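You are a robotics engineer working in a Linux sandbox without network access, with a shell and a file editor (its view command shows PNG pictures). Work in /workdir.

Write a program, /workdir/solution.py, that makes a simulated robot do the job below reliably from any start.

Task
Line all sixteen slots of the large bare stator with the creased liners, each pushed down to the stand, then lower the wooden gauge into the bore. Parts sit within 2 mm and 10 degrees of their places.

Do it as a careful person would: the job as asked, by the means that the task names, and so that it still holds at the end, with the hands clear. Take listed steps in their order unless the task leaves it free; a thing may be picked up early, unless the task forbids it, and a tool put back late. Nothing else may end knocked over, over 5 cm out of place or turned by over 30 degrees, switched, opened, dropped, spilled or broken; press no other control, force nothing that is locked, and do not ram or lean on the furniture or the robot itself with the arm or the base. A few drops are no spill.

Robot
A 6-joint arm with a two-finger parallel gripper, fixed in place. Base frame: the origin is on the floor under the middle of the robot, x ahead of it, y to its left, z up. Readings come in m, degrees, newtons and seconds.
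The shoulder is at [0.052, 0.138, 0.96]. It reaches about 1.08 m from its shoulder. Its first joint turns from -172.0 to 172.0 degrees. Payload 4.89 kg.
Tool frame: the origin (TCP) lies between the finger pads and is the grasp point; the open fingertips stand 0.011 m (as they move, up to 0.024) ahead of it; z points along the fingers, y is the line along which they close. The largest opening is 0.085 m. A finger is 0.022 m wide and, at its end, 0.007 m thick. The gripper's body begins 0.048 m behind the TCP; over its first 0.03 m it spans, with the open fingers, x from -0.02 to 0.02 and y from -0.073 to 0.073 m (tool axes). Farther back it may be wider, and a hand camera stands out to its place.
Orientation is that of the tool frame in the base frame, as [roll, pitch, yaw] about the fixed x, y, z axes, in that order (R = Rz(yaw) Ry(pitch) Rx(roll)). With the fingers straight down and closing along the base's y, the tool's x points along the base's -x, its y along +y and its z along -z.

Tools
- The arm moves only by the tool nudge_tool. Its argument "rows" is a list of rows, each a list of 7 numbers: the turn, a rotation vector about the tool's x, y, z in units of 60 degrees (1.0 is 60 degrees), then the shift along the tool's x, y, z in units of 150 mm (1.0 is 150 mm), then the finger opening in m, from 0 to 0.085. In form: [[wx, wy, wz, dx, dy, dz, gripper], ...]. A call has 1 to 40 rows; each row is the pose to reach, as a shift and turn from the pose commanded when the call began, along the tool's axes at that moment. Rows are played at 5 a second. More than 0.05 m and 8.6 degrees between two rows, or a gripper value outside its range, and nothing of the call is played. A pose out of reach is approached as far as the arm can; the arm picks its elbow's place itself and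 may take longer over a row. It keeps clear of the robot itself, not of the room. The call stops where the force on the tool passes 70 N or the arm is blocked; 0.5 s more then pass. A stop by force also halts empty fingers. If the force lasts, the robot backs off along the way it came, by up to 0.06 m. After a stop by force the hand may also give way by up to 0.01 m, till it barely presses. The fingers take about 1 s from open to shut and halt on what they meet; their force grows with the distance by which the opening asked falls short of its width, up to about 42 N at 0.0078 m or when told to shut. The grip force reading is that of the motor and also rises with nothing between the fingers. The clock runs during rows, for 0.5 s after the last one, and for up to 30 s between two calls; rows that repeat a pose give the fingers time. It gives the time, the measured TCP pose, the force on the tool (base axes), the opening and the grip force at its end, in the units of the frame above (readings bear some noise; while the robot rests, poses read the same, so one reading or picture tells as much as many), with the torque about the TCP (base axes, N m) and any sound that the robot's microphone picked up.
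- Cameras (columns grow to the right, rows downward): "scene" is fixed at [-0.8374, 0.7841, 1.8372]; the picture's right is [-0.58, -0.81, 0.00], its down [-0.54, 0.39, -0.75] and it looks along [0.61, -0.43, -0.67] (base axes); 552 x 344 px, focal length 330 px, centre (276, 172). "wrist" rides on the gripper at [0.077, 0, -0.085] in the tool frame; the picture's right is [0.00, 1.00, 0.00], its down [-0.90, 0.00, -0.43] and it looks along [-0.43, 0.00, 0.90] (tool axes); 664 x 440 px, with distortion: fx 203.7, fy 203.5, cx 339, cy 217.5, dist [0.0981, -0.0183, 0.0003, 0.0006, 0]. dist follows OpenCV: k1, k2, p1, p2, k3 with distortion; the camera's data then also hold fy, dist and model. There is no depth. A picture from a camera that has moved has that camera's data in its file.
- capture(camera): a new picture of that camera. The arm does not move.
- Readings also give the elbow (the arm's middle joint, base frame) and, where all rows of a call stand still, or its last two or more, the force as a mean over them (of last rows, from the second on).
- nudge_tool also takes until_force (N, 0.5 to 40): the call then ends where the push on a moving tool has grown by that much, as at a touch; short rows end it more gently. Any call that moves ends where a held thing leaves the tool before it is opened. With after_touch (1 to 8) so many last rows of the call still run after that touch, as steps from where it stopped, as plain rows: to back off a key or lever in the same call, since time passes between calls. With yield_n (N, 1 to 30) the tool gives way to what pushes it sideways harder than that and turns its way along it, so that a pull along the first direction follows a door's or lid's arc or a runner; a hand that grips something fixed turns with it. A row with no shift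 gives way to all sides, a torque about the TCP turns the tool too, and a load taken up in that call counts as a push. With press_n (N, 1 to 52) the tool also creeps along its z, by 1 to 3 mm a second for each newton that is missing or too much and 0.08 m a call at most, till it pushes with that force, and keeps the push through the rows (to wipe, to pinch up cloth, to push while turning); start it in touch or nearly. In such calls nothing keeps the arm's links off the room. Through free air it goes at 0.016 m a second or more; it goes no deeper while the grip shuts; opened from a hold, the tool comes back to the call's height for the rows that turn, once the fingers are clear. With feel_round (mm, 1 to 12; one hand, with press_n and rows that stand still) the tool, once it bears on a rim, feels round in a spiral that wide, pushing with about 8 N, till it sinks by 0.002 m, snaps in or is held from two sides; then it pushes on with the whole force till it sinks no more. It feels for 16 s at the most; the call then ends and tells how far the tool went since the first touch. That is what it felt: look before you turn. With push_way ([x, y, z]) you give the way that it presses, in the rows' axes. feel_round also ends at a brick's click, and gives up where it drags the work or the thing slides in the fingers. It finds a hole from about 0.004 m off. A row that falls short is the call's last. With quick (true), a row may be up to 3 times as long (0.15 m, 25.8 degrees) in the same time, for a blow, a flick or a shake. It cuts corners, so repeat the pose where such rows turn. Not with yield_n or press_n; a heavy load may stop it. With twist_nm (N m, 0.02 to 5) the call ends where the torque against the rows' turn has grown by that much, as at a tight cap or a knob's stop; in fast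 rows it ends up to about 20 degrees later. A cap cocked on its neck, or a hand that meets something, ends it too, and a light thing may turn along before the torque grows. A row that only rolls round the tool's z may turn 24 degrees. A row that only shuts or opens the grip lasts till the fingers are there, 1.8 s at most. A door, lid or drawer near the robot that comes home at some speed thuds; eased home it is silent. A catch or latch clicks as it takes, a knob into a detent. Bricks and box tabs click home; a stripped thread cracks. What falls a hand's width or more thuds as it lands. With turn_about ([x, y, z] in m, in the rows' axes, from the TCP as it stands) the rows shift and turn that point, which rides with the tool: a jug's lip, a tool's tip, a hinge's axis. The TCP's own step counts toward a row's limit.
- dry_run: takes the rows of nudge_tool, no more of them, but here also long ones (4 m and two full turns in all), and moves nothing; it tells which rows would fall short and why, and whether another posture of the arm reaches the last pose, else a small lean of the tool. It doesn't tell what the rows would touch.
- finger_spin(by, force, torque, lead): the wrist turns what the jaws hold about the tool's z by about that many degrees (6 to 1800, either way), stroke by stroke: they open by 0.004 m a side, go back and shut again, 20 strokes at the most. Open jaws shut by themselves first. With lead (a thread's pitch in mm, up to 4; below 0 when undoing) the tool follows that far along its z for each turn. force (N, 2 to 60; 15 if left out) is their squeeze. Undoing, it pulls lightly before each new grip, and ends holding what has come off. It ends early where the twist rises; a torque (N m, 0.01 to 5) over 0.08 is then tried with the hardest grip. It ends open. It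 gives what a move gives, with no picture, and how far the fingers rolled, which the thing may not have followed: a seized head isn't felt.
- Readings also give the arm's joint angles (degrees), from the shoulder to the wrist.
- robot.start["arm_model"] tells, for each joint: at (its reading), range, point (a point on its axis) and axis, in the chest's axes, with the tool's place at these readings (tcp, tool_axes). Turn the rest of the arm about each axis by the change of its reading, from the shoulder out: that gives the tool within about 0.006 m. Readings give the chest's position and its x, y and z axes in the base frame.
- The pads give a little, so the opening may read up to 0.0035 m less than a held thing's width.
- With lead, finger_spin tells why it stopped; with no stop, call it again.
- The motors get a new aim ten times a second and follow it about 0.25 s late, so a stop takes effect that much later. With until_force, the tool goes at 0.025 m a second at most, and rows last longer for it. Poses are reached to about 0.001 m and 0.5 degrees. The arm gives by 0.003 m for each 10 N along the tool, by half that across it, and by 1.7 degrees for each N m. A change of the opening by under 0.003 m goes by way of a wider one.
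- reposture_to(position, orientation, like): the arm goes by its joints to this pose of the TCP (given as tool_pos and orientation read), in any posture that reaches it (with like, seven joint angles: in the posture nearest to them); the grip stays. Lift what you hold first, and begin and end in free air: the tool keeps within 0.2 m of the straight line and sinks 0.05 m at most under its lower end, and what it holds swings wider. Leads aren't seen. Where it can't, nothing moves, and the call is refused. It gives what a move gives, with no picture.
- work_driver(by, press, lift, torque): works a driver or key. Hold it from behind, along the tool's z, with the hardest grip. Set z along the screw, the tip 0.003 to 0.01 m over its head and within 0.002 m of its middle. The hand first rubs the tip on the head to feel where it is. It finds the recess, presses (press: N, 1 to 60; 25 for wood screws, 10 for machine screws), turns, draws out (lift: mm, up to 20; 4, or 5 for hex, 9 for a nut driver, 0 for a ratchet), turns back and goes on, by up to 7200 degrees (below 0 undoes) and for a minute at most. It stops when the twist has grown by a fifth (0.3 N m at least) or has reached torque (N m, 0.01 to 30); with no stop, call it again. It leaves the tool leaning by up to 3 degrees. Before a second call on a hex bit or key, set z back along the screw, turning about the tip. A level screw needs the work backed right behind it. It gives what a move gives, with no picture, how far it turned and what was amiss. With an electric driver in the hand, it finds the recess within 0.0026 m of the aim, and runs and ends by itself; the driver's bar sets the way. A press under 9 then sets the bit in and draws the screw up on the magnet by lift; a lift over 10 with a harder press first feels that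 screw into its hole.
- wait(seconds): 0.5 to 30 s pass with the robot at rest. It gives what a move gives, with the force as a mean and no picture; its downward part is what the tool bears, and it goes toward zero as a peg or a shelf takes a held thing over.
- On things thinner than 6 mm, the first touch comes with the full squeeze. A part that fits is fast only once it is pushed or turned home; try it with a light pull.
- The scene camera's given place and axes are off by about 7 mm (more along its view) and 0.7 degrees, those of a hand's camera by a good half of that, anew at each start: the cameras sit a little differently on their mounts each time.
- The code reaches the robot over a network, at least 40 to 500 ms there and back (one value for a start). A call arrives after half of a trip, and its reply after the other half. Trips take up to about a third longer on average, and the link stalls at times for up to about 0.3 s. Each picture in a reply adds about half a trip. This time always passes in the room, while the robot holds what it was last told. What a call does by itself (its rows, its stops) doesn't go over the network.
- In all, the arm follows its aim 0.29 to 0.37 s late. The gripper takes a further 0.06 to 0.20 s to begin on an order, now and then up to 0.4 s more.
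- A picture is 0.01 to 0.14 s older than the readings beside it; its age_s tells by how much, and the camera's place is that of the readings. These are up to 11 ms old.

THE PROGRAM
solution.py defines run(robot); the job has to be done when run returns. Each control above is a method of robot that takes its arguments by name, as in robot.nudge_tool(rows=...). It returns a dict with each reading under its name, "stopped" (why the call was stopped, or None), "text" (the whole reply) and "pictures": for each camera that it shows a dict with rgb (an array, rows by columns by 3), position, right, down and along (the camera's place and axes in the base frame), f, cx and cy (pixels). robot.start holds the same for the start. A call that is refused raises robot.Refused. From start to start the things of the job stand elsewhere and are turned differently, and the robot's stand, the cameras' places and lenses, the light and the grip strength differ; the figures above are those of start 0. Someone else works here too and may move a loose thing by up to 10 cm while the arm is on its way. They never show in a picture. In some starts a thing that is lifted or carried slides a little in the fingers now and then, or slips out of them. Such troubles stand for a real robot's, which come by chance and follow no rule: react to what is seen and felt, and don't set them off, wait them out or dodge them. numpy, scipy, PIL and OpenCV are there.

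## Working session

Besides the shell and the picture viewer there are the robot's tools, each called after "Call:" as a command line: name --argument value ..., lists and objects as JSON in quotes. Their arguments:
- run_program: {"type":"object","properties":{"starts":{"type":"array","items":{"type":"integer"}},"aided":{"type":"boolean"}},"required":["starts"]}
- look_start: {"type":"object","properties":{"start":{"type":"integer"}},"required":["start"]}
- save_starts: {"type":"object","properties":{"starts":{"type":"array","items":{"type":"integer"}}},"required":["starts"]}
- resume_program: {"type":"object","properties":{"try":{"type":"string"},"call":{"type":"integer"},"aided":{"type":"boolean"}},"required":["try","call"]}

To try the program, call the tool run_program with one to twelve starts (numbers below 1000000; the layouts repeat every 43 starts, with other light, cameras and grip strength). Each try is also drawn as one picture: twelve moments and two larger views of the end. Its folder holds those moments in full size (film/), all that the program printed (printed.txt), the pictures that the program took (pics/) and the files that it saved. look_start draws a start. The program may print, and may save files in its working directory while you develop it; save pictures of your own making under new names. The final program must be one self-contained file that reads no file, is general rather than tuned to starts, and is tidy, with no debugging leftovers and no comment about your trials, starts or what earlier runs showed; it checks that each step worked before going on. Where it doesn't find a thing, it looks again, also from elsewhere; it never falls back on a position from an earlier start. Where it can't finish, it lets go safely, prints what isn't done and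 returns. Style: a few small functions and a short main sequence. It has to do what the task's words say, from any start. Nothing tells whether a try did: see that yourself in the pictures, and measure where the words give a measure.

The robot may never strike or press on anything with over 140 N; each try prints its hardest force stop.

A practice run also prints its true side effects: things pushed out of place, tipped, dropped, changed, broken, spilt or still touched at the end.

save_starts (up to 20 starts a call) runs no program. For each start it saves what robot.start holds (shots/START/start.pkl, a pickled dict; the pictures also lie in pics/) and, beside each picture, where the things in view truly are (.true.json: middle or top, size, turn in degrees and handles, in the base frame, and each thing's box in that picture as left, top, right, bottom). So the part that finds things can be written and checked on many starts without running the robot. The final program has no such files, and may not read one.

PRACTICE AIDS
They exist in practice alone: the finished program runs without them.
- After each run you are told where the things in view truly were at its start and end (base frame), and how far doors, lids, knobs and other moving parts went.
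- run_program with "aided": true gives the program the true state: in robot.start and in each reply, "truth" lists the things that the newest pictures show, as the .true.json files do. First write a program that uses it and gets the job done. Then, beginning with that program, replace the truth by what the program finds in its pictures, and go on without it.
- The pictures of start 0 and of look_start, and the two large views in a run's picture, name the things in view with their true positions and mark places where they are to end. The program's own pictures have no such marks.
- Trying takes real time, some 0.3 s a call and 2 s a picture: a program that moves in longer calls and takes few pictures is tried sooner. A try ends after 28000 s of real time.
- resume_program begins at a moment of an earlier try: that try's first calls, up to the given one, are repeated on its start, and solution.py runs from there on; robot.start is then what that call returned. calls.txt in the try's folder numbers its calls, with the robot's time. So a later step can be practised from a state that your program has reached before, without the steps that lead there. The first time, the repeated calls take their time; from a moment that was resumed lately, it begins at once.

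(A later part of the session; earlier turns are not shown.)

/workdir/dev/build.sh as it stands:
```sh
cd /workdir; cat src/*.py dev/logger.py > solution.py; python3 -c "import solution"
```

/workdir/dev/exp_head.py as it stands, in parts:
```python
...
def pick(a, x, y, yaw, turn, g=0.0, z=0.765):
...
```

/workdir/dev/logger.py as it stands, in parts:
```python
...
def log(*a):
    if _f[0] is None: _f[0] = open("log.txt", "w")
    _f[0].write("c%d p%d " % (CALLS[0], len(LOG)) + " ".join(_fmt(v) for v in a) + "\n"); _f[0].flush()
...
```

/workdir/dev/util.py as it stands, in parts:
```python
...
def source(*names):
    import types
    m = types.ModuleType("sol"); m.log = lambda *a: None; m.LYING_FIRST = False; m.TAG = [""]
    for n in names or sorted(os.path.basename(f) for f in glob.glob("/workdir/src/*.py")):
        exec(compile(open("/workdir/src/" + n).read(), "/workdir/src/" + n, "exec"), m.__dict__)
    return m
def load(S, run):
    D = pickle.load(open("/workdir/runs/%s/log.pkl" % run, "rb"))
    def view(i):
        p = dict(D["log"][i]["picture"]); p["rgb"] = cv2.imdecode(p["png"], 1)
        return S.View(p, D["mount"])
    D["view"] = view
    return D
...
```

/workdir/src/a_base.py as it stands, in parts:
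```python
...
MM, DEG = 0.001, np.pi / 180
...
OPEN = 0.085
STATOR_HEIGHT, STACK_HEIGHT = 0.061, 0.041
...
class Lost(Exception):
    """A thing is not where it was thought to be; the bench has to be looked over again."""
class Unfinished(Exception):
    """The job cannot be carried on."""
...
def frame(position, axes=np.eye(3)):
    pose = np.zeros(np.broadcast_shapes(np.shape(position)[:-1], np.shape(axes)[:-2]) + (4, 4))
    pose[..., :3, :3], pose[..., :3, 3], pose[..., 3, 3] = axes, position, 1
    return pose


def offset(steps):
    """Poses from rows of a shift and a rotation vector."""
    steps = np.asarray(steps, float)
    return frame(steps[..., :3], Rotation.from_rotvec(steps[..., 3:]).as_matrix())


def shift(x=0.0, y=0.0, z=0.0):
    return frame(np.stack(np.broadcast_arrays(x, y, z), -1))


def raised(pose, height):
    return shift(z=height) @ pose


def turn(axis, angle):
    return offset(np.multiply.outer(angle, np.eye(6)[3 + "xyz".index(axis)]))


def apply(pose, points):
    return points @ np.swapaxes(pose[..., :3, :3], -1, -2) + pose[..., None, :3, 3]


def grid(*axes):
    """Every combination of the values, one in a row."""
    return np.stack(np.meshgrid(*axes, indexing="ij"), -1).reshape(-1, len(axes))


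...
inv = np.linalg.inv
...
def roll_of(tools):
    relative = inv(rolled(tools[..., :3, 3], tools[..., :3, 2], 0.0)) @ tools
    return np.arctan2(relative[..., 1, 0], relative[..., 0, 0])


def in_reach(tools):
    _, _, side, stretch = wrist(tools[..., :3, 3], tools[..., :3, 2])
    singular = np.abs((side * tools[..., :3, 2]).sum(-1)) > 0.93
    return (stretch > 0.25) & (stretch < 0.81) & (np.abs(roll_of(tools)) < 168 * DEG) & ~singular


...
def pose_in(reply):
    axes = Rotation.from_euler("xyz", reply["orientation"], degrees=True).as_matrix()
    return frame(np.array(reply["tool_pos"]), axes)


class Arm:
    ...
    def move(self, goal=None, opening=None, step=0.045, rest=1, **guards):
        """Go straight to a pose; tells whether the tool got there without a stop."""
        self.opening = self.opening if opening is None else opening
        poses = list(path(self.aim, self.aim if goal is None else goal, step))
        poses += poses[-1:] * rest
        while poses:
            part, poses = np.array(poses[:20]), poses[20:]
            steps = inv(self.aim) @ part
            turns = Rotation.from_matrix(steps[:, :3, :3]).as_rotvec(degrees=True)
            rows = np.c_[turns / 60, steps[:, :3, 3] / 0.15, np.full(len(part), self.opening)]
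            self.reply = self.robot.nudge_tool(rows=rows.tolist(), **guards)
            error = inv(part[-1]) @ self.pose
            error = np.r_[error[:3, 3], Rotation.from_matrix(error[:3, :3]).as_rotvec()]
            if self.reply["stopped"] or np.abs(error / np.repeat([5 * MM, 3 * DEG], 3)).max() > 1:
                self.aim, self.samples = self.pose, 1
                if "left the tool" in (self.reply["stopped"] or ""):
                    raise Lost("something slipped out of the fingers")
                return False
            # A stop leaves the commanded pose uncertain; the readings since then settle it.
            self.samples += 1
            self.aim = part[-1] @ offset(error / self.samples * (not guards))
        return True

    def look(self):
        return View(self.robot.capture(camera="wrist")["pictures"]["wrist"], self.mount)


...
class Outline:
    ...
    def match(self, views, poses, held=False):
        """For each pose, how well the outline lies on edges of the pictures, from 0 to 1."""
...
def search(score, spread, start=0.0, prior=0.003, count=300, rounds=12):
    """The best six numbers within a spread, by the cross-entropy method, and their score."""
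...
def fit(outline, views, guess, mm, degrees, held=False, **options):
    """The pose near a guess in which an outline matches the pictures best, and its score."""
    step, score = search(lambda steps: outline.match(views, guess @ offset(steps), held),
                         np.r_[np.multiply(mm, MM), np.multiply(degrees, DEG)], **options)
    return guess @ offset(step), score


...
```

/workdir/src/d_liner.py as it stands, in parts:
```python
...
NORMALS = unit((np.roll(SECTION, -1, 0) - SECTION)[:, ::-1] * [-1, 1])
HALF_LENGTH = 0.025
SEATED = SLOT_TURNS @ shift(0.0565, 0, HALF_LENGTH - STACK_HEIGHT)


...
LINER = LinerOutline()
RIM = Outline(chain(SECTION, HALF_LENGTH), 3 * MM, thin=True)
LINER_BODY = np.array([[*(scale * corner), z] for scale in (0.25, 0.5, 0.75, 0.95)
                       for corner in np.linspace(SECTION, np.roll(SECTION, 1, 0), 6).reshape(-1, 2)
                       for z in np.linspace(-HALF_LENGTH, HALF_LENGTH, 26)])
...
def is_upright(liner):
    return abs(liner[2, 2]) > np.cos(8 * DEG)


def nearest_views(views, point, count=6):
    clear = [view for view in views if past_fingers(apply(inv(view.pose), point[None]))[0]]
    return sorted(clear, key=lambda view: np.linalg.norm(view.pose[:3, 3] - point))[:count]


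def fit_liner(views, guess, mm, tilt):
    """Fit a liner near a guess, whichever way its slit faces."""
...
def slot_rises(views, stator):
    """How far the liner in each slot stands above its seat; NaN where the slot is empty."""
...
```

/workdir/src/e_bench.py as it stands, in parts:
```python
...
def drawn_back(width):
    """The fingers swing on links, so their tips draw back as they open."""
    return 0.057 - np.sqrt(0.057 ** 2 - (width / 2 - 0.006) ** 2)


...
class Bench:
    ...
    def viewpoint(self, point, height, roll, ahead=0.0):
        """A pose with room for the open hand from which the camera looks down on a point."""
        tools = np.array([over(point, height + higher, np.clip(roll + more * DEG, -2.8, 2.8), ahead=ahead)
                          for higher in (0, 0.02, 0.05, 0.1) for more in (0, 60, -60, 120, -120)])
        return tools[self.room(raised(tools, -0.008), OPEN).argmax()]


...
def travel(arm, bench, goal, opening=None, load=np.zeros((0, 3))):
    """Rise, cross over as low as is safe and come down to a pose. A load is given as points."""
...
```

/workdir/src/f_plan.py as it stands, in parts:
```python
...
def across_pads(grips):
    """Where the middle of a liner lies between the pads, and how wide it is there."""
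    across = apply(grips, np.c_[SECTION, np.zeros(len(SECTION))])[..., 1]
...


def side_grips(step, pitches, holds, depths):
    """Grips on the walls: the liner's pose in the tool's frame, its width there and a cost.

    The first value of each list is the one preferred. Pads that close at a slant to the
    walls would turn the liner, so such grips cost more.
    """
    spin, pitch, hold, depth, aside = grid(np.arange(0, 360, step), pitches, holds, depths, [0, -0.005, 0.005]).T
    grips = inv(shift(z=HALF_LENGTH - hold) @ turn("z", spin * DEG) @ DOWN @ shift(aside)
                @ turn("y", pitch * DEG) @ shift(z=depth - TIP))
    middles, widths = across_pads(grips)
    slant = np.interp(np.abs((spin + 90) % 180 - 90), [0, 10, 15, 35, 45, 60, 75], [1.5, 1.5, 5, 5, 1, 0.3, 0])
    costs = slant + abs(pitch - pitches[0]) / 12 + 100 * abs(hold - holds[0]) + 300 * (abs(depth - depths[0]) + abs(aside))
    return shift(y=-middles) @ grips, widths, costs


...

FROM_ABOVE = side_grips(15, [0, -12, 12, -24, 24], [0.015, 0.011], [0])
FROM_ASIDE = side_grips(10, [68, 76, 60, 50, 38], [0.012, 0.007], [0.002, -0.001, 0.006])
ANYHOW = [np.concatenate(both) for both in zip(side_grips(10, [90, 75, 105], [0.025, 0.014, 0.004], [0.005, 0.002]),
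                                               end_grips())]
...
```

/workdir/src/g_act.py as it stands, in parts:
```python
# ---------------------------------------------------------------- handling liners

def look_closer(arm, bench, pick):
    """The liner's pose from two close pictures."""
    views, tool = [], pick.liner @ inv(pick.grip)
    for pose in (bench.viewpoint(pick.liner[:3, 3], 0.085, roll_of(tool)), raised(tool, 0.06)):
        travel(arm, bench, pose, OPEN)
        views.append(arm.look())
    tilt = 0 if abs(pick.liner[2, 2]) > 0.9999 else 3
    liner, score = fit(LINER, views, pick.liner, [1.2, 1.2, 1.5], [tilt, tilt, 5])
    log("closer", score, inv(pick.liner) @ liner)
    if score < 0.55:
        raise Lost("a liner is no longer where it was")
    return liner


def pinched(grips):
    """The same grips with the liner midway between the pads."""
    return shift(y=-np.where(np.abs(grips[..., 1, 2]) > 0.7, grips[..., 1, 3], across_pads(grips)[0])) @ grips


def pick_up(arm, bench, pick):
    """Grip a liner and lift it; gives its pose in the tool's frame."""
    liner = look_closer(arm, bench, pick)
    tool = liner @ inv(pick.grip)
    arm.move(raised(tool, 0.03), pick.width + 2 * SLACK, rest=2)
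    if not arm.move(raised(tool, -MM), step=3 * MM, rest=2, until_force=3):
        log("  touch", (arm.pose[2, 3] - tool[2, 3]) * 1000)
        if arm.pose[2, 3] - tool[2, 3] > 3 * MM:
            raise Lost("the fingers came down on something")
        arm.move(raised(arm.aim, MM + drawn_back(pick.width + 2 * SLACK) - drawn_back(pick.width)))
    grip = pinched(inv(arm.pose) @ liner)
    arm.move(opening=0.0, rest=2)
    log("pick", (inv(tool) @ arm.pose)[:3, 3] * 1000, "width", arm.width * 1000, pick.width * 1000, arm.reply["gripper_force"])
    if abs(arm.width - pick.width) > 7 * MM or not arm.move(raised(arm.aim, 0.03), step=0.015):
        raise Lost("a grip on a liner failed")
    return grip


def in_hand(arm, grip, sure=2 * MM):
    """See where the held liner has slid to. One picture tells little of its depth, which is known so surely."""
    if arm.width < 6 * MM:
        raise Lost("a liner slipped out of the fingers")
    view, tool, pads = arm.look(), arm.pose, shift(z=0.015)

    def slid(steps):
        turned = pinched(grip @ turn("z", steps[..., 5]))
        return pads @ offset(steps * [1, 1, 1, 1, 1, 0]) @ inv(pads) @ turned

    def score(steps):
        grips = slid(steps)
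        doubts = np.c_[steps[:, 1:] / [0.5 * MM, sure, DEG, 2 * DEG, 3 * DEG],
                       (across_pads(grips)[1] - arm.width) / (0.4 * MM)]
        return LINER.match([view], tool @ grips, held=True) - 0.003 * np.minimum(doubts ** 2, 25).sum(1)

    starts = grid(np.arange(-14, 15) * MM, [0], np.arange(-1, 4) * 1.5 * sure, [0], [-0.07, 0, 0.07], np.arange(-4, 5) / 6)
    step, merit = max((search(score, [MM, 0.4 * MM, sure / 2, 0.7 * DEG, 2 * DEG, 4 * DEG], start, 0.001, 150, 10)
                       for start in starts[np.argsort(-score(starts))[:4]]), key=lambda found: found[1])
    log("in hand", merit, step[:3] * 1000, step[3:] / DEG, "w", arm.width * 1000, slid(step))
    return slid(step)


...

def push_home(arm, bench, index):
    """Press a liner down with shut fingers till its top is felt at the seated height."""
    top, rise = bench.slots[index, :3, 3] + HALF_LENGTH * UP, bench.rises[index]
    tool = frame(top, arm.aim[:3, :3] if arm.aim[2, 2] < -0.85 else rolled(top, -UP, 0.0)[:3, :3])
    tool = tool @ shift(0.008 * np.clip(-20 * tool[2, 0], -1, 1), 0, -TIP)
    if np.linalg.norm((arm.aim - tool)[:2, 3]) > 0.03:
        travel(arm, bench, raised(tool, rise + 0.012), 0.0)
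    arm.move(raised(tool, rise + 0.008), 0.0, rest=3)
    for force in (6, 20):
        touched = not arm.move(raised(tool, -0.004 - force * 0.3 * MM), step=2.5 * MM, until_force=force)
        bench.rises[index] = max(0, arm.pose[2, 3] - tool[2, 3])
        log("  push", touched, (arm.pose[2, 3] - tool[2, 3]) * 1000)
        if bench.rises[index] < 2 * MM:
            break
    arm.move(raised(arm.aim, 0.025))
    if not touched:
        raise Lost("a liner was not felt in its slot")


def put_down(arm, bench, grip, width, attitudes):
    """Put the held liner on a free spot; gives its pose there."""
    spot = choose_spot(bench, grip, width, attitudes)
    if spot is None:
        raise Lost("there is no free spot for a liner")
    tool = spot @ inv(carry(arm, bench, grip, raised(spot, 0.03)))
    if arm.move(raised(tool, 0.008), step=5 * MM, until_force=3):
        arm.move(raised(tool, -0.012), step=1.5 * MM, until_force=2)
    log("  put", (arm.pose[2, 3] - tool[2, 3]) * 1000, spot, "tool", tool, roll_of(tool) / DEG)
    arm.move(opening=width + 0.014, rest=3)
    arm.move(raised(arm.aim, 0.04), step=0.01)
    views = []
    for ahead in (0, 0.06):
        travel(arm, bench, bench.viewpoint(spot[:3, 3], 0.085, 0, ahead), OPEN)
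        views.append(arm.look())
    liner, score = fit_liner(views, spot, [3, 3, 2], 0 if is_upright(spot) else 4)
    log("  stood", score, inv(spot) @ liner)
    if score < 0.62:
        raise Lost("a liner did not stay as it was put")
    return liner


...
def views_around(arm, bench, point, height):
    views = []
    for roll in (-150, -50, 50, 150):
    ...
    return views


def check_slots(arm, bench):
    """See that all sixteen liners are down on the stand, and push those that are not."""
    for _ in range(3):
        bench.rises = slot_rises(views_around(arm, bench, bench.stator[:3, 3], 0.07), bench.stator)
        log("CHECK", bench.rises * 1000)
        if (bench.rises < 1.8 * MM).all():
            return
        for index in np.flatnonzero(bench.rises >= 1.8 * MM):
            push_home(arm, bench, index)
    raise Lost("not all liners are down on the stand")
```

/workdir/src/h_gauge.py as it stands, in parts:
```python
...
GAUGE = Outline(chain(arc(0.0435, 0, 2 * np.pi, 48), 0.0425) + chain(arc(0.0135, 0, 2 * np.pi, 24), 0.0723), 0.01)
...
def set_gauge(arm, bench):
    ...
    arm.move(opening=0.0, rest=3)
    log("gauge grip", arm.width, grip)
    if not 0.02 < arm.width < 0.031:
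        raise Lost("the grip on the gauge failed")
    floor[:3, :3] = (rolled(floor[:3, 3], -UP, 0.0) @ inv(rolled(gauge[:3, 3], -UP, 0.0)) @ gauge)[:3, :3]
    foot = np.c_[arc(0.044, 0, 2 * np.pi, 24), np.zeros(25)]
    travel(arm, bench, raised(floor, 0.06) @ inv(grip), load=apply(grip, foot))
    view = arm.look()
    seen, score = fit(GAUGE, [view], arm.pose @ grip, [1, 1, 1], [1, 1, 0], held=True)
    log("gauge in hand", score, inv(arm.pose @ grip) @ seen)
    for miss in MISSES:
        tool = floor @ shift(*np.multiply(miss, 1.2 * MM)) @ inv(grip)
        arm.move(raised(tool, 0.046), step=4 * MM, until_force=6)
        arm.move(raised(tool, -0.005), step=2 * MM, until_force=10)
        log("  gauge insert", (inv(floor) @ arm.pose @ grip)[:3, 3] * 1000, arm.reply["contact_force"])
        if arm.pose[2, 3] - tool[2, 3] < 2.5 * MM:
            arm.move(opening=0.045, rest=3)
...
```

```bash
cd /workdir/dev && cat > hand5.py <<'E'
from util import *
S=source(); MM,DEG=S.MM,S.DEG
def fit_hand(view,tool,grip,width,pw=0.003):
    pads=S.shift(z=0.015)
    def slid(steps):
        turned=S.pinched(grip@S.turn("z",steps[...,5]))
        return pads@S.offset(steps*[1,1,1,1,1,0])@S.inv(pads)@turned
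    def score(steps):
        grips=slid(steps)
        doubts=np.c_[steps[:,[1,3,4,5]]/[0.5*MM,DEG,2*DEG,3*DEG],(S.across_pads(grips)[1]-width)/(0.4*MM)]
        return S.LINER.match([view],tool@grips,held=True)-pw*np.minimum(doubts**2,25).sum(1)
    starts=S.grid(np.arange(-14,15)*MM,[0],[0],[0],[-0.07,0,0.07],np.arange(-4,5)/6)
    step,merit=max((S.search(score,[MM,0.4*MM,0,0.7*DEG,2*DEG,4*DEG],s,0.001,150,10) for s in starts[np.argsort(-score(starts))[:4]]),key=lambda f:f[1])
    return slid(step),step,merit,score(np.zeros((1,6)))[0]
for run in sys.argv[1:]:
    D=load(S,run); E=[]
    for line in open('/workdir/runs/%s/log.txt'%run):
        if 'in hand' in line and 'gauge' not in line:
            i=int(line.split()[1][1:])-1
            l=D['log'][i]; tool=S.pose_in(l['last'])
            t=min([t for t in l['truth'] if 'liner' in t['name']],key=lambda t:np.linalg.norm(np.array(t['centre'])-S.apply(tool,np.array([[0,0,0.035]]))[0]))
            if t['tilt']>1 or tool[2,2]>-0.85: continue
            true=S.frame(np.array(t['centre']))@S.turn('z',t['yaw']*DEG)
            grip=S.inv(tool)@true
            g,step,m,m0=fit_hand(D['view'](i),tool,grip,l['last']['gripper_width'])
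            foot=S.apply(g,np.array([[0,0,-0.025]]))[0]-S.apply(grip,np.array([[0,0,-0.025]]))[0]
            E.append(np.r_[foot[:2]*1000,step[3:]/DEG,m,m-m0])
    print(run,len(E)); print(' mean',np.mean(E,0)); print(' std',np.std(E,0)); print(' max',np.abs(E).max(0))
E
python3 hand5.py 015_start21 015_start26 014_start27
```

```text
015_start21 53
 mean [ 0.38  0.19 -0.06  1.03  0.38  0.54  0.06]
 std [1.24 0.71 0.4  0.66 2.26 0.04 0.03]
 max [8.1  1.95 1.2  2.13 5.36 0.62 0.15]
015_start26 63
 mean [ 0.16 -0.17 -0.11  0.92  1.4   0.57  0.06]
 std [0.85 0.49 0.43 0.9  2.74 0.04 0.03]
 max [4.15 2.07 1.32 4.43 5.87 0.71 0.14]
014_start27 48
 mean [-0.32  0.17 -0.13  0.61  0.89  0.65  0.1 ]
 std [0.57 0.62 0.79 0.63 2.29 0.05 0.04]
 max [1.56 1.76 1.71 2.   4.76 0.79 0.2 ]
```

```bash
cd /workdir && grep -B4 -A1 "LOST" runs/015_start21/log.txt | sed 's/  */ /g' | cut -c1-260; echo; grep -B5 "LOST" runs/015_start26/log.txt | sed 's/  */ /g' | cut -c1-260; grep -h "stood\|  put" runs/015_start2[16]/log.txt | sed 's/  */ /g' | cut -c1-200
```

```text
c760 p198 LINED 10 14
c760 p198 job <[104.8 784.2 747.9] z[-0.6 -0.8 0. ] x[-0.78 0.58 0.24]> cost 6.304 kind 24 tool <[ 93.1 765.1 776.1] z[ 0.17 0.34 -0.93] x[-0.58 -0.73 -0.37]>
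c767 p200 closer 0.710 <[0.4 0.9 0.3] z[-0.01 0.03 1. ] x[0.99 0.13 0. ]>
c770 p200 pick [ 0.62 -0.62 1.65] width 0.500 19.536 27.100
c770 p200 LOST a grip on a liner failed
c863 p245 rise 0.621 2.072
--
c863 p245 SURVEY 2 14
c863 p245 job <[136.4 722.6 747.4] z[-0.64 -0.77 0.01] x[-0.77 0.64 -0.06]> cost 6.125 kind 24 tool <[123.3 702.4 771.6] z[ 0.07 0.25 -0.96] x[-0.64 -0.73 -0.24]>
c870 p247 closer 0.715 <[ 0.2 -0.2 0.2] z[0.01 0.02 1. ] x[ 1. 0.02 -0.01]>
c873 p247 pick [-0.57 1.54 -4.45] width 0.100 19.536 24.000
c873 p247 LOST a grip on a liner failed
c966 p292 rise 0.581 1.930

c619 p165 push True 0.422
c620 p165 LINED 11 12
c620 p165 job <[219.6 502.2 747.5] z[-0.22 -0.97 0.03] x[ 0.97 -0.22 -0.05]> cost 6.118 kind 24 tool <[216.3 480.9 776.3] z[ 0.03 0.35 -0.94] x[-0.22 -0.91 -0.35]>
c627 p167 closer 0.733 <[ 0.3 -0.3 -0.2] z[ 0.01 -0.03 1. ] x[ 1. 0.03 -0.01]>
c630 p167 reply: stopped in row 3: the held thing left the tool; the commanded pose is now the measured one | []
c630 p167 LOST something slipped out of the fingers
--
c749 p217 LINED 7 13
c749 p217 job <[231.6 511.7 747.7] z[-0.45 -0.89 -0.01] x[-0.88 0.45 0.18]> cost 5.283 kind 24 tool <[219.8 488. 772.8] z[ 0.17 0.34 -0.92] x[-0.42 -0.82 -0.38]>
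c756 p219 closer 0.750 <[0.1 0.4 0. ] z[-0. 0.01 1. ] x[1. 0.03 0. ]>
c759 p219 pick [1. 0.65 1.42] width 18.600 19.536 24.800
c762 p219 reply: stopped in row 7: the held thing left the tool; the commanded pose is now the measured one | []
c762 p219 LOST something slipped out of the fingers
c154 p66 put -0.010 <[235.6 688.2 764.7] z[0. 0. 1.] x[1. 0. 0.]> tool <[230.8 677.6 796. ] z[ 0.14 0.43 -0.89] x[-0.27 -0.85 -0.45]> -8.426
c161 p68 stood 0.683 <[-1. -0.9 3. ] z[0. 0. 1.] x[ 0.98 -0.21 0. ]>
c272 p90 put 1.172 <[235.6 688.2 764.7] z[0. 0. 1.] x[1. 0. 0.]> tool <[234.9 686.6 799.8] z[ 0.01 0.08 -1. ] x[-0.18 -0.98 -0.08]> -15.043
c278 p92 stood 0.670 <[ 1.7 1.6 -0.2] z[0. 0. 1.] x[1. 0.05 0. ]>
c318 p102 put -0.531 <[235.6 688.2 764.7] z[0. 0. 1.] x[1. 0. 0.]> tool <[234.5 687.3 797.4] z[-0. 0.03 -1. ] x[-0.32 -0.95 -0.02]> -6.668
c325 p104 stood 0.684 <[-0.7 -0.9 2.3] z[0. 0. 1.] x[1. 0.07 0. ]>
c365 p114 put -1.966 <[235.6 688.2 764.7] z[0. 0. 1.] x[1. 0. 0.]> tool <[234.9 696.3 804. ] z[ 0.01 -0.13 -0.99] x[-0.04 -0.99 0.13]> -21.163
c371 p116 stood 0.673 <[ 0.9 0.3 -0.3] z[0. 0. 1.] x[ 1. -0.07 0. ]>
c411 p126 put -3.570 <[235.6 688.2 764.7] z[0. 0. 1.] x[1. 0. 0.]> tool <[232. 684.3 802.2] z[ 0.04 0.04 -1. ] x[-0.32 -0.95 -0.06]> -6.209
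c417 p128 stood 0.689 <[-0.6 -1.7 2.7] z[0. 0. 1.] x[ 1. -0.03 0. ]>
c592 p160 put 1.085 <[256.8 667. 764.7] z[0. 0. 1.] x[-0.71 0.71 0. ]> tool <[255.6 665.5 799.2] z[ 0.03 0.02 -1. ] x[-0.58 -0.82 -0.03]> 8.175
c598 p162 stood 0.660 <[-1.5 -0.5 2.6] z[0. 0. 1.] x[ 1. -0.09 0. ]>
c639 p172 put 0.995 <[256.8 667. 764.7] z[0. 0. 1.] x[-0.87 0.5 0. ]> tool <[256.2 666.7 799.9] z[ 0.01 -0.02 -1. ] x[-0.37 -0.93 0.01]> -5.634
c645 p174 stood 0.677 <[ 0.4 -1.4 1. ] z[0. 0. 1.] x[ 0.99 -0.13 0. ]>
c662 p178 put -2.334 <[256.8 667. 764.7] z[0. 0. 1.] x[-0.71 0.71 0. ]> tool <[256.2 664.1 802. ] z[ 0.01 0.04 -1. ] x[-0.5 -0.87 -0.04]> 2.113
c668 p180 stood 0.661 <[-0.6 0.2 -0.2] z[0. 0. 1.] x[1. 0.01 0. ]>
c730 p192 put 1.228 <[246.2 656.4 764.7] z[0. 0. 1.] x[-0.87 0.5 0. ]> tool <[228.6 668.3 783.5] z[ 0.79 -0.55 -0.29] x[ 0.23 -0.16 0.96]> -29.493
c738 p194 stood 0.684 <[ 0. -2.4 -0.3] z[0. 0. 1.] x[ 1. -0.02 0. ]>
c983 p295 put 1.475 <[278.1 624.6 764.7] z[0. 0. 1.] x[-0.87 -0.5 0. ]> tool <[267. 643.6 786.8] z[ 0.44 -0.8 -0.41] x[ 0.2 -0.36 0.91]> -22.620
c990 p297 stood 0.698 <[-0.4 -0.8 -0.1] z[0. 0. 1.] x[-0.98 -0.21 0. ]>
c1030 p307 put -0.736 <[288.7 635.2 764.7] z[0. 0. 1.] x[1. 0. 0.]> tool <[289.1 633.6 798.4] z[-0.02 0.01 -1. ] x[-0.14 -0.99 -0.01]> -23.769
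c1037 p309 stood 0.668 <[0. 0.3 0.1] z[0. 0. 1.] x[0.99 0.1 0. ]>
c1077 p319 put 3.798 <[288.7 635.2 764.7] z[0. 0. 1.] x[ 0.87 -0.5 0. ]> tool <[289.6 636.5 794. ] z[-0.01 -0. -1. ] x[-0.59 -0.81 0.01]> 4.549
c1084 p321 stood 0.685 <[-0.3 3.1 1.1] z[0. 0. 1.] x[1. 0.05 0. ]>
c1120 p327 put -1.862 <[288.7 613.9 764.7] z[0. 0. 1.] x[-0.87 0.5 0. ]> tool <[273.6 636.1 788.1] z[ 0.51 -0.81 -0.28] x[ 0.16 -0.24 0.96]> -17.607
c1128 p329 stood 0.668 <[ 2.6 -0.5 0.5] z[0. 0. 1.] x[ 0.99 -0.12 0. ]>
c192 p72 put 0.005 <[472.5 345.1 764.9] z[0. 0. 1.] x[-0.26 0.97 0. ]> tool <[470.5 345. 801.2] z[ 0.02 -0.01 -1. ] x[-0.91 -0.41 -0.01]> 1.843
c198 p74 stood 0.718 <[0.1 0.1 2.8] z[0. 0. 1.] x[ 0.99 -0.11 0. ]>
c301 p95 put -0.866 <[472.5 345.1 764.9] z[0. 0. 1.] x[-0.26 0.97 0. ]> tool <[473. 345.2 800.4] z[-0.05 -0.02 -1. ] x[-0.89 -0.45 0.06]> -1.393
c307 p97 stood 0.712 <[-0.7 0. 1.8] z[0. 0. 1.] x[ 1. -0.07 0. ]>
c384 p113 put 0.299 <[472.5 345.1 764.9] z[0. 0. 1.] x[-0. -1. 0.]> tool <[470.9 345.5 800.9] z[ 0.01 -0.01 -1. ] x[-0.96 -0.26 -0.01]> 10.508
c390 p115 stood 0.723 <[-1.2 0.4 0.6] z[0. 0. 1.] x[ 1. -0.01 0. ]>
c460 p131 put -0.865 <[472.5 345.1 764.9] z[0. 0. 1.] x[ 0.26 -0.97 0. ]> tool <[472.3 345.5 799.5] z[-0.02 -0.02 -1. ] x[-0.88 -0.48 0.02]> -2.694
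c466 p133 stood 0.736 <[0.6 0.4 0.2] z[0. 0. 1.] x[ 1. -0.01 0. ]>
c549 p151 put 0.158 <[472.5 345.1 764.9] z[0. 0. 1.] x[ 0.5 -0.87 0. ]> tool <[472.6 345.7 799.7] z[ 0.02 -0. -1. ] x[-0.88 -0.47 -0.02]> -2.041
c555 p153 stood 0.721 <[0.8 1.1 0.1] z[0. 0. 1.] x[ 1. -0. 0.]>
c594 p160 put 2.003 <[472.5 345.1 764.9] z[0. 0. 1.] x[-0.71 -0.71 0. ]> tool <[469.7 366.5 785.7] z[ 0.1 -0.91 -0.39] x[ 0.05 -0.39 0.92]> -26.045
c602 p162 stood 0.735 <[-0.5 1.4 -0.6] z[0. 0. 1.] x[0.98 0.19 0. ]>
c896 p274 put 3.254 <[218. 493.5 764.9] z[0. 0. 1.] x[ 0.87 -0.5 0. ]> tool <[211. 485.6 797.1] z[ 0.09 0.16 -0.98] x[-0.66 -0.73 -0.18]> 8.963
c902 p276 stood 0.754 <[-1.9 1.3 2.5] z[0. 0. 1.] x[1. 0.05 0. ]>
c937 p282 put -2.382 <[196.7 472.3 764.9] z[0. 0. 1.] x[ 0.26 -0.97 0. ]> tool <[188.6 492. 790.8] z[ 0.33 -0.86 -0.4 ] x[ 0.15 -0.37 0.92]> -16.357
c944 p284 stood 0.719 <[-1.9 1.6 0.5] z[0. 0. 1.] x[0.99 0.12 0. ]>
c983 p294 put 1.764 <[218. 493.5 764.9] z[0. 0. 1.] x[ 0.5 -0.87 0. ]> tool <[219. 494.5 797.3] z[-0.02 0.01 -1. ] x[-0.65 -0.76 0. ]> 7.126
c989 p296 stood 0.717 <[-0.7 1. 2.4] z[0. 0. 1.] x[1. 0.04 0. ]>
c1025 p302 put -0.287 <[196.7 472.3 764.9] z[0. 0. 1.] x[ 0.5 -0.87 0. ]> tool <[184.8 496.4 792.9] z[ 0.41 -0.82 -0.4 ] x[ 0.18 -0.36 0.92]> -18.386
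c1032 p304 stood 0.722 <[-2.8 1.5 1.3] z[0. 0. 1.] x[1. 0.04 0. ]>
c1072 p314 put 1.040 <[218. 493.5 764.9] z[0. 0. 1.] x[ 0.71 -0.71 0. ]> tool <[217.7 492.9 797.7] z[ 0.01 0.03 -1. ] x[-0.54 -0.84 -0.03]> -0.321
c1078 p316 stood 0.714 <[-0.4 0.4 1.7] z[0. 0. 1.] x[ 0.99 -0.14 0. ]>
c1118 p326 put -2.717 <[218. 493.5 764.9] z[0. 0. 1.] x[1. 0. 0.]> tool <[216.7 488.6 804.3] z[-0.01 0.05 -1. ] x[-0.26 -0.96 -0.04]> -18.810
c1124 p328 stood 0.720 <[-1.2 -2. 1.9] z[0. 0. 1.] x[ 1. -0.04 0. ]>
```

```bash
cd /workdir && cp -r src /tmp/src_015 && python3 - <<'E'
import re
def sub(path, a, b):
    s=open(path).read(); assert s.count(a)==1, (path, a, s.count(a)); open(path,'w').write(s.replace(a,b))
sub('src/a_base.py','''            if self.reply["stopped"] or np.abs(error / np.repeat([5 * MM, 3 * DEG], 3)).max() > 1:
                self.aim, self.samples = self.pose, 1
                if "left the tool" in (self.reply["stopped"] or ""):
                    raise Lost("something slipped out of the fingers")
                return False
            # A stop leaves the commanded pose uncertain; the readings since then settle it.
            self.samples += 1
            self.aim = part[-1] @ offset(error / self.samples * (not guards))
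        return True
''','''            short = self.reply["stopped"] or np.abs(error / np.repeat([5 * MM, 3 * DEG], 3)).max() > 1
            # A stop or giving way leaves the commanded pose uncertain; the readings since then settle it.
            self.samples = 1 if short or "yield_n" in guards else self.samples + 1
            self.aim = part[-1] @ offset(error / self.samples)
            if "left the tool" in (self.reply["stopped"] or ""):
                raise Lost("something slipped out of the fingers")
            if short:
                return False
        return True

    def descend(self, height, step, force, **guards):
        """Go straight down to a height; tells whether the tool got there without a touch."""
        return self.move(raised(self.aim, height - self.aim[2, 3]), step=step, until_force=force, **guards)

    def centre(self, goal):
        """Work off what the tool stands beside a pose."""
        for _ in range(3):
            error = (goal - self.pose)[:3, 3] * [1, 1, 0]
            if np.linalg.norm(error) > 0.55 * MM:
                self.move(frame(error) @ self.aim)
''')
sub('src/f_plan.py','def side_grips(step, pitches, holds, depths):','def side_grips(step, pitches, holds, depths, asides=(0,)):')
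sub('src/f_plan.py','depths, [0, -0.005, 0.005]).T','depths, asides).T')
sub('src/f_plan.py','[0.015, 0.011], [0])','[0.015, 0.011], [0], [0, -0.005, 0.005])')
sub('src/f_plan.py','[0.012, 0.007], [0.002, -0.001, 0.006])','[0.014, 0.009], [0.003, 0.001, 0.005, -0.001])')
sub('src/f_plan.py','[0.005, 0.002]),','[0.005, 0.003]),')
s=open('src/g_act.py').read()
a=s.index('def look_closer'); b=s.index('def pinched')
s=s[:a]+'''def look_closer(arm, bench, pick):
    """The liner's pose from two close pictures."""
    views, tool = [], pick.liner @ inv(pick.grip)
    for pose in (bench.viewpoint(pick.liner[:3, 3], 0.085, roll_of(tool)), raised(tool, 0.06)):
        travel(arm, bench, pose, OPEN)
        views.append(arm.look())
    standing = abs(pick.liner[2, 2]) > 0.9999
    liner, score = fit(LINER, views, pick.liner, [1.2, 1.2, 1.5], [0, 0, 5] if standing else [3, 3, 5])
    log("closer", score, inv(pick.liner) @ liner)
    if score < 0.55:
        raise Lost("a liner is no longer where it was")
    if standing:
        views += nearest_views(bench.views, liner[:3, 3], 8)
        liner = raised(fit(RIM, views, liner, [1.2, 1.2, 2], [0, 0, 5], prior=0.001)[0], -RIM_GLARE)
        log("  rim", liner)
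        if abs(liner[2, 3] - HALF_LENGTH - bench.level) < 4 * MM:
            liner[2, 3] = bench.level + HALF_LENGTH
    return liner


'''+s[b:]
a=s.index('def pick_up'); b=s.index('def push_home')
s=s[:a]+'''def pick_up(arm, bench, pick):
    """Grip a liner and lift it; gives its pose in the tool's frame."""
    liner = look_closer(arm, bench, pick)
    tool = liner @ inv(pick.grip)
    arm.move(raised(tool, 0.03), pick.width + 2 * SLACK, rest=2)
    arm.centre(tool)
    # A liner that lies is only held well if the fingertips reach down to what it lies on.
    if not (arm.descend(tool[2, 3] + 5 * MM, 3 * MM, 3)
            and arm.descend(tool[2, 3] - (0 if is_upright(liner) else 4 * MM), 1.5 * MM, 3)):
        log("  touch", (arm.pose[2, 3] - tool[2, 3]) * 1000)
        if arm.pose[2, 3] - tool[2, 3] > 3 * MM:
            raise Lost("the fingers came down on something")
        arm.move(raised(arm.aim, 0.5 * MM + drawn_back(pick.width + 2 * SLACK) - drawn_back(pick.width)))
    grip = pinched(inv(arm.pose) @ liner)
    arm.move(opening=0.0, rest=2)
    log("pick", (inv(tool) @ arm.pose)[:3, 3] * 1000, "width", arm.width * 1000, pick.width * 1000, arm.reply["gripper_force"], grip)
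    if abs(arm.width - pick.width) > 7 * MM or not arm.move(raised(arm.aim, 0.03), step=0.015):
        raise Lost("a grip on a liner failed")
    return grip


def in_hand(arm, grip):
    """See whether the held liner has slid, and where to. One picture does not tell how deep it lies."""
    if arm.width < 6 * MM:
        raise Lost("a liner slipped out of the fingers")
    view, tool, pads = arm.look(), arm.pose, shift(z=0.015)

    def slid(steps):
        turned = pinched(grip @ turn("z", steps[..., 5]))
        return pads @ offset(steps * [1, 1, 0, 1, 1, 0]) @ inv(pads) @ turned

    def score(steps):
        grips = slid(steps)
        doubts = np.c_[steps[:, [1, 3, 4, 5]] / [0.5 * MM, DEG, 2 * DEG, 3 * DEG],
                       (across_pads(grips)[1] - arm.width) / (0.4 * MM)]
        return LINER.match([view], tool @ grips, held=True) - 0.003 * np.minimum(doubts ** 2, 25).sum(1)

    starts = grid(np.arange(-14, 15) * MM, [0], [0], [0], [-0.1, 0, 0.1], np.arange(-4, 5) / 6)
    step, merit = max((search(score, [MM, 0.4 * MM, 0, 0.7 * DEG, 2 * DEG, 4 * DEG], start, 0.001, 150, 10)
                       for start in starts[np.argsort(-score(starts))[:4]]), key=lambda found: found[1])
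    foot = RIM.points * [1, 1, -1]
    moved = np.linalg.norm(apply(slid(step), foot) - apply(grip, foot), axis=1).max()
    log("in hand", merit, "moved", moved * 1000, step[:3] * 1000, step[3:] / DEG, "w", arm.width * 1000, slid(step) if moved > 1.5 * MM else grip)
    return slid(step) if moved > 1.5 * MM else grip


def carry(arm, bench, grip, liner):
    """Bring the held liner to a pose; gives its pose in the tool's frame on arrival."""
    travel(arm, bench, liner @ inv(grip), load=apply(grip, LINER_BODY[::25]))
    return in_hand(arm, grip) if arm.width < 0.03 else grip


def feel_in(arm, tool, depth):
    """Lower what is held past a pose at the mouth of a hole, giving way sideways; tells how far it sank."""
    if arm.move(raised(tool, 0.004), step=4 * MM, until_force=3):
        arm.centre(tool)
        log("  hover", (arm.pose - tool)[:3, 3] * 1000)
        if arm.descend(tool[2, 3] - 4 * MM, 1.2 * MM, 4, yield_n=1):
            arm.descend(tool[2, 3] - depth, 3 * MM, 8, yield_n=1)
    return tool[2, 3] - arm.pose[2, 3]


def insert(arm, bench, grip, slot):
    """Lower the held liner into a slot; tells whether it went in, and its pose in the tool's frame."""
    mouth = raised(slot, STACK_HEIGHT)
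    grip = carry(arm, bench, grip, raised(mouth, 0.025))
    for miss in MISSES[:6]:
        tool = mouth @ inv(grip) @ shift(*miss)
        depth = min(0.022, apply(tool, FINGERS)[:, 2].min() - bench.stator[2, 3] - 0.012)
        if not in_reach(tool) or depth < 0.01:
            break
        sunk = feel_in(arm, tool, depth)
        log("  insert", miss * 1000, (inv(mouth) @ arm.pose @ grip @ [0, 0, -HALF_LENGTH, 1] + [0, 0, HALF_LENGTH, 0])[:3] * 1000, depth * 1000, arm.reply["contact_force"])
        if sunk > min(0.014, depth - 2 * MM):
            return True, grip
        arm.move(raised(arm.aim, 0.022 + max(sunk, 0)), step=0.01)
        # The height at which it met the stator's face tells how deep it lies in the fingers.
        grip = in_hand(arm, inv(tool) @ raised(tool @ grip, sunk if sunk < 5 * MM else 0))
    return False, grip


'''+s[b:]
s=s.replace('''# ---------------------------------------------------------------- handling liners
''','''# ---------------------------------------------------------------- handling liners

MISSES = 1.4 * MM * np.array([(0, 0), (0, 0), (1, 0), (-1, 0), (0, 1), (0, -1), (1, 1), (-1, -1), (1, -1), (-1, 1)])

''')
a=s.index('def check_slots')
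s=s[:a]+'''def check_slots(arm, bench):
    """See that all sixteen liners are in, and feel once more for those that seem to stand high."""
    bench.rises = slot_rises(views_around(arm, bench, bench.stator[:3, 3], 0.07), bench.stator)
    log("CHECK", bench.rises * 1000)
    for index in np.flatnonzero(bench.rises > 2 * MM):
        push_home(arm, bench, index)
    if not (bench.rises <= 2 * MM).all():
        raise Lost("not all liners are down on the stand")


'''
s=s.replace('''    liner, score = fit_liner(views, spot, [3, 3, 2], 0 if is_upright(spot) else 4)
''','''    bench.views += views
    liner, score = fit_liner(views, spot, [3, 3, 2], 0 if is_upright(spot) else 4)
''')
open('src/g_act.py','w').write(s)
sub('src/d_liner.py','HALF_LENGTH = 0.025\n','HALF_LENGTH = 0.025\nRIM_GLARE = 1.5 * MM  # against the bench, a bright rim seems so much higher than it is\n')
s=open('src/h_gauge.py').read()
s=re.sub(r'MISSES = .*\n','',s)
a=s.index('    seen, score = fit(GAUGE, [view]')
s=s[:a]+'''    seen, score = fit(GAUGE, [view], arm.pose @ grip, [3, 3, 3], [1, 1, 0], held=True)
    log("gauge in hand", score, inv(arm.pose @ grip) @ seen)
    for miss in MISSES:
        tool = raised(floor, STACK_HEIGHT) @ inv(grip) @ shift(*miss)
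        sunk = feel_in(arm, tool, STACK_HEIGHT + 5 * MM)
        log("  gauge insert", (inv(floor) @ arm.pose @ grip)[:3, 3] * 1000, arm.reply["contact_force"])
        if sunk > STACK_HEIGHT - 2.5 * MM:
            arm.move(opening=0.045, rest=3)
            arm.move(raised(arm.aim, 0.05))
            views_around(arm, bench, bench.stator[:3, 3], 0.115)
            return
        arm.move(raised(arm.aim, 0.01 + max(sunk, 0)), step=5 * MM)
    raise Unfinished("the gauge did not go into the bore")


'''
open('src/h_gauge.py','w').write(s)
E
sh dev/build.sh; cat > dev/stat.py <<'E'
import sys,re,glob,numpy as np
for run in sys.argv[1:]:
  for d in sorted(glob.glob('/workdir/runs/%s*'%run)):
    try: L=open(d+'/log.txt').read().split('\n')
    except Exception: continue
    seq=''
    for l in L:
        w=l.split()
        if len(w)<3: continue
        k=w[2]
        if k=='SURVEY': seq+=' [S%s+%s]'%(w[3],w[4])
        elif k=='job':
            kind=re.search(r'kind (\S+)',l).group(1); seq+=' '+{'None':'','24':'^','48':'_'}[kind]
            if abs(float(re.search(r'z\[([^\]]*)\]',l).group(1).split()[2]))<0.99: seq+='L'
        elif k=='in':
            m=float(w[6]) if w[5]=='moved' else 0; seq+='s%d'%round(m) if m>2.5 else 's' if m>1.5 else ''
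        elif k=='insert': seq+='i'
        elif k=='put': seq+='p'
        elif k=='touch': seq+='t'
        elif k=='push' and float(w[4])>2: seq+='P'
        elif k=='LOST': seq+='<%s %s: %s>'%(w[0],w[1],' '.join(w[3:]))
        elif k=='CHECK':
            v=np.array(re.sub(r'[\[\]]',' ',l.split('CHECK')[1]).split(),float); seq+=' [C%.1f..%.1f]'%(v.min(),v.max())
        elif k=='gauge' and w[3]=='insert': seq+=' G'
        elif k=='blocked': seq+='B'
        elif k=='reply:' : seq+='!'
        elif k=='cpu': seq+=' (%s %s cpu %d)'%(w[0],w[1],float(w[3]))
    print(d.split('/')[-1],seq)
E
python3 dev/stat.py 015
```

```text
015_start21  [S16+0] iiiiiip i i i i iiiiiip iiiiiip iiiiiip iiiiiip i i i i ii i i iiiiiip iiiiiip p ii iii ^Lp ii ^L<c770 p200: a grip on a liner failed> [S2+14] ^L<c873 p247: a grip on a liner failed> [S2+14] ^Lp iiiiiip iiiiiip i ^Lp ii [C-2.1..0.2] G (c1189 p346 cpu 141)
015_start26  [S15+0] i i iiiiiip iii i i iiiiiip i i iiiiiip iiii iiiiiip iii i iiiiiip ii ^Lp i ^L!<c630 p167: something slipped out of the fingers> [S4+12] iii ^L!<c762 p219: something slipped out of the fingers> [S3+13] iiiiiip i ^Lp iiiiiip i ^Lp iiiiiip iiiiiip ii [C-2.3..0.1] G (c1186 p345 cpu 154)
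```

Call:
run_program --starts '[21,26,27,2]' --aided true

```text
start 21: the program ran to its end; ended at 1172 s after 658 calls; force stops 0; side effects: none; picture: runs/018_start21/film.png
truly, at the start (base frame, m): creased slot liner middle [0.336, 0.845, 0.76], turned 139.0 degrees; creased slot liner middle [0.238, 0.886, 0.779], turned -51.0 degrees; creased slot liner middle [0.186, 0.91, 0.75], turned -44.0 degrees; creased slot liner middle [0.086, 0.796, 0.765], turned 129.0 degrees; creased slot liner middle [0.104, 0.785, 0.746], turned -37.0 degrees; creased slot liner middle [0.27, 0.599, 0.765], turned 98.0 degrees; creased slot liner middle [0.319, 0.574, 0.765], turned 1.0 degrees; creased slot liner middle [0.29, 0.657, 0.765], turned -144.0 degrees; creased slot liner middle [0.441, 0.408, 0.765], turned 159.0 degrees; creased slot liner middle [0.19, 0.631, 0.765], turned -164.0 degrees; creased slot liner middle [0.356, 0.489, 0.765], turned 87.0 degrees; creased slot liner middle [0.437, 0.89, 0.765], turned -12.0 degrees; creased slot liner middle [0.362, 0.616, 0.765], turned -81.0 degrees; creased slot liner middle [0.288, 0.544, 0.765], turned -34.0 degrees; creased slot liner middle [0.511, 0.637, 0.779], turned 172.0 degrees; creased slot liner middle [0.596, 0.56, 0.765], turned -50.0 degrees
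truly, at the end (base frame, m): creased slot liner middle [0.405, 0.695, 0.785], turned -91.0 degrees; creased slot liner middle [0.445, 0.791, 0.785], turned 44.0 degrees; creased slot liner middle [0.383, 0.7, 0.785], turned -113.0 degrees; creased slot liner middle [0.405, 0.808, 0.785], turned 90.0 degrees; creased slot liner middle [0.365, 0.712, 0.785], turned -135.0 degrees; creased slot liner middle [0.353, 0.773, 0.785], turned 158.0 degrees; creased slot liner middle [0.445, 0.712, 0.785], turned -45.0 degrees; creased slot liner middle [0.462, 0.752, 0.785], turned 0.0 degrees; creased slot liner middle [0.353, 0.73, 0.785], turned -159.0 degrees; creased slot liner middle [0.365, 0.791, 0.785], turned 134.0 degrees; creased slot liner middle [0.427, 0.7, 0.785], turned -68.0 degrees; creased slot liner middle [0.427, 0.804, 0.785], turned 67.0 degrees; creased slot liner middle [0.458, 0.73, 0.785], turned -23.0 degrees; creased slot liner middle [0.349, 0.752, 0.785], turned 180.0 degrees; creased slot liner middle [0.457, 0.773, 0.785], turned 23.0 degrees; creased slot liner middle [0.384, 0.804, 0.785], turned 112.0 degrees
All sixteen slots are lined and the gauge is in the bore.

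start 26: the program ran to its end; ended at 1315 s after 818 calls; force stops 0; side effects: none; picture: runs/018_start26/film.png
truly, at the start (base frame, m): creased slot liner middle [0.248, 0.529, 0.765], turned 139.0 degrees; creased slot liner middle [0.235, 0.479, 0.765], turned -1.0 degrees; creased slot liner middle [0.15, 0.566, 0.75], turned 64.0 degrees; creased slot liner middle [0.22, 0.503, 0.746], turned 168.0 degrees; creased slot liner middle [0.083, 0.643, 0.779], turned 84.0 degrees; creased slot liner middle [0.275, 0.463, 0.765], turned -120.0 degrees; creased slot liner middle [0.047, 0.563, 0.765], turned -22.0 degrees; creased slot liner middle [0.267, 0.741, 0.765], turned -1.0 degrees; creased slot liner middle [0.198, 0.554, 0.765], turned -109.0 degrees; creased slot liner middle [0.291, 0.32, 0.765], turned -137.0 degrees; creased slot liner middle [0.421, 0.467, 0.779], turned -6.0 degrees; creased slot liner middle [0.247, 0.398, 0.749], turned 96.0 degrees; creased slot liner middle [0.183, 0.463, 0.765], turned -97.0 degrees; creased slot liner middle [0.412, 0.324, 0.765], turned -35.0 degrees; creased slot liner middle [0.564, 0.462, 0.765], turned -158.0 degrees; creased slot liner middle [0.142, 0.518, 0.75], turned -177.0 degrees
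truly, at the end (base frame, m): creased slot liner middle [0.391, 0.61, 0.785], turned 2.0 degrees; creased slot liner middle [0.282, 0.632, 0.785], turned 157.0 degrees; creased slot liner middle [0.313, 0.558, 0.785], turned -112.0 degrees; creased slot liner middle [0.282, 0.589, 0.785], turned -157.0 degrees; creased slot liner middle [0.335, 0.667, 0.785], turned 91.0 degrees; creased slot liner middle [0.387, 0.589, 0.785], turned -21.0 degrees; creased slot liner middle [0.356, 0.558, 0.785], turned -67.0 degrees; creased slot liner middle [0.356, 0.662, 0.785], turned 68.0 degrees; creased slot liner middle [0.313, 0.662, 0.785], turned 113.0 degrees; creased slot liner middle [0.278, 0.61, 0.785], turned -179.0 degrees; creased slot liner middle [0.387, 0.632, 0.785], turned 23.0 degrees; creased slot liner middle [0.334, 0.554, 0.785], turned -89.0 degrees; creased slot liner middle [0.374, 0.571, 0.785], turned -44.0 degrees; creased slot liner middle [0.295, 0.65, 0.785], turned 136.0 degrees; creased slot liner middle [0.374, 0.65, 0.785], turned 45.0 degrees; creased slot liner middle [0.295, 0.57, 0.785], turned -135.0 degrees
Looking again: a liner did not stay as it was put.
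All sixteen slots are lined and the gauge is in the bore.

start 27: the program ran to its end; ended at 911 s after 587 calls; force stops 0; side effects: none; picture: runs/018_start27/film.png
truly, at the start (base frame, m): creased slot liner middle [0.131, 0.807, 0.765], turned -110.0 degrees; creased slot liner middle [0.159, 0.698, 0.779], turned 19.0 degrees; creased slot liner middle [-0.008, 0.614, 0.765], turned -103.0 degrees; creased slot liner middle [-0.013, 0.674, 0.765], turned -103.0 degrees; creased slot liner middle [0.036, 0.574, 0.765], turned 168.0 degrees; creased slot liner middle [0.25, 0.765, 0.765], turned -117.0 degrees; creased slot liner middle [0.256, 0.473, 0.765], turned -33.0 degrees; creased slot liner middle [0.094, 0.532, 0.765], turned -68.0 degrees; creased slot liner middle [0.408, 0.706, 0.765], turned -74.0 degrees; creased slot liner middle [0.274, 0.337, 0.765], turned -9.0 degrees; creased slot liner middle [0.4, 0.495, 0.779], turned -112.0 degrees; creased slot liner middle [0.2, 0.422, 0.765], turned 116.0 degrees; creased slot liner middle [0.349, 0.426, 0.779], turned 26.0 degrees; creased slot liner middle [0.324, 0.5, 0.765], turned 54.0 degrees; creased slot liner middle [0.442, 0.426, 0.765], turned 97.0 degrees; creased slot liner middle [0.469, 0.372, 0.765], turned 133.0 degrees
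truly, at the end (base frame, m): creased slot liner middle [0.321, 0.698, 0.785], turned 69.0 degrees; creased slot liner middle [0.278, 0.698, 0.785], turned 112.0 degrees; creased slot liner middle [0.299, 0.589, 0.785], turned -90.0 degrees; creased slot liner middle [0.352, 0.667, 0.785], turned 23.0 degrees; creased slot liner middle [0.277, 0.593, 0.785], turned -112.0 degrees; creased slot liner middle [0.299, 0.702, 0.785], turned 89.0 degrees; creased slot liner middle [0.339, 0.606, 0.785], turned -44.0 degrees; creased slot liner middle [0.351, 0.624, 0.785], turned -23.0 degrees; creased slot liner middle [0.339, 0.686, 0.785], turned 45.0 degrees; creased slot liner middle [0.259, 0.606, 0.785], turned -135.0 degrees; creased slot liner middle [0.356, 0.646, 0.785], turned 0.0 degrees; creased slot liner middle [0.321, 0.593, 0.785], turned -68.0 degrees; creased slot liner middle [0.247, 0.624, 0.785], turned -158.0 degrees; creased slot liner middle [0.247, 0.667, 0.785], turned 158.0 degrees; creased slot liner middle [0.259, 0.686, 0.785], turned 135.0 degrees; creased slot liner middle [0.243, 0.646, 0.785], turned 180.0 degrees
Looking again: 2 slots are still empty.
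All sixteen slots are lined and the gauge is in the bore.

start 2: the program ran to its end; ended at 1578 s after 861 calls; force stops 0; side effects: none; picture: runs/018_start2/film.png
truly, at the start (base frame, m): creased slot liner middle [0.213, 0.658, 0.765], turned 55.0 degrees; creased slot liner middle [0.154, 0.696, 0.765], turned -168.0 degrees; creased slot liner middle [0.297, 0.631, 0.765], turned 92.0 degrees; creased slot liner middle [0.26, 0.779, 0.765], turned 36.0 degrees; creased slot liner middle [0.251, 0.739, 0.765], turned -171.0 degrees; creased slot liner middle [0.25, 0.917, 0.765], turned -26.0 degrees; creased slot liner middle [0.319, 0.822, 0.746], turned 114.0 degrees; creased slot liner middle [0.336, 0.944, 0.765], turned 152.0 degrees; creased slot liner middle [0.606, 0.569, 0.765], turned -151.0 degrees; creased slot liner middle [0.347, 0.598, 0.765], turned 180.0 degrees; creased slot liner middle [0.341, 0.534, 0.75], turned -129.0 degrees; creased slot liner middle [0.304, 0.891, 0.765], turned -37.0 degrees; creased slot liner middle [0.589, 0.607, 0.749], turned 94.0 degrees; creased slot liner middle [0.433, 0.395, 0.765], turned -170.0 degrees; creased slot liner middle [0.25, 0.587, 0.765], turned -76.0 degrees; creased slot liner middle [0.582, 0.526, 0.765], turned 143.0 degrees
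truly, at the end (base frame, m): creased slot liner middle [0.353, 0.773, 0.785], turned 157.0 degrees; creased slot liner middle [0.457, 0.73, 0.785], turned -23.0 degrees; creased slot liner middle [0.349, 0.752, 0.785], turned 180.0 degrees; creased slot liner middle [0.405, 0.808, 0.785], turned 90.0 degrees; creased slot liner middle [0.462, 0.751, 0.785], turned 1.0 degrees; creased slot liner middle [0.445, 0.792, 0.785], turned 45.0 degrees; creased slot liner middle [0.319, 0.822, 0.746], turned 114.0 degrees; creased slot liner middle [0.427, 0.804, 0.785], turned 68.0 degrees; creased slot liner middle [0.384, 0.804, 0.785], turned 112.0 degrees; creased slot liner middle [0.445, 0.712, 0.785], turned -46.0 degrees; creased slot liner middle [0.405, 0.695, 0.785], turned -92.0 degrees; creased slot liner middle [0.457, 0.773, 0.785], turned 23.0 degrees; creased slot liner middle [0.589, 0.607, 0.749], turned 94.0 degrees; creased slot liner middle [0.427, 0.699, 0.785], turned -66.0 degrees; creased slot liner middle [0.366, 0.792, 0.785], turned 135.0 degrees; wooden bore gauge middle [0.597, 0.66, 0.777], turned 138.0 degrees
Looking again: 2 slots are still empty.
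Looking again: 2 slots are still empty.
Looking again: 2 slots are still empty.
Looking again: 2 slots are still empty.
Looking again: 2 slots are still empty.
Not done: too many rounds.
```

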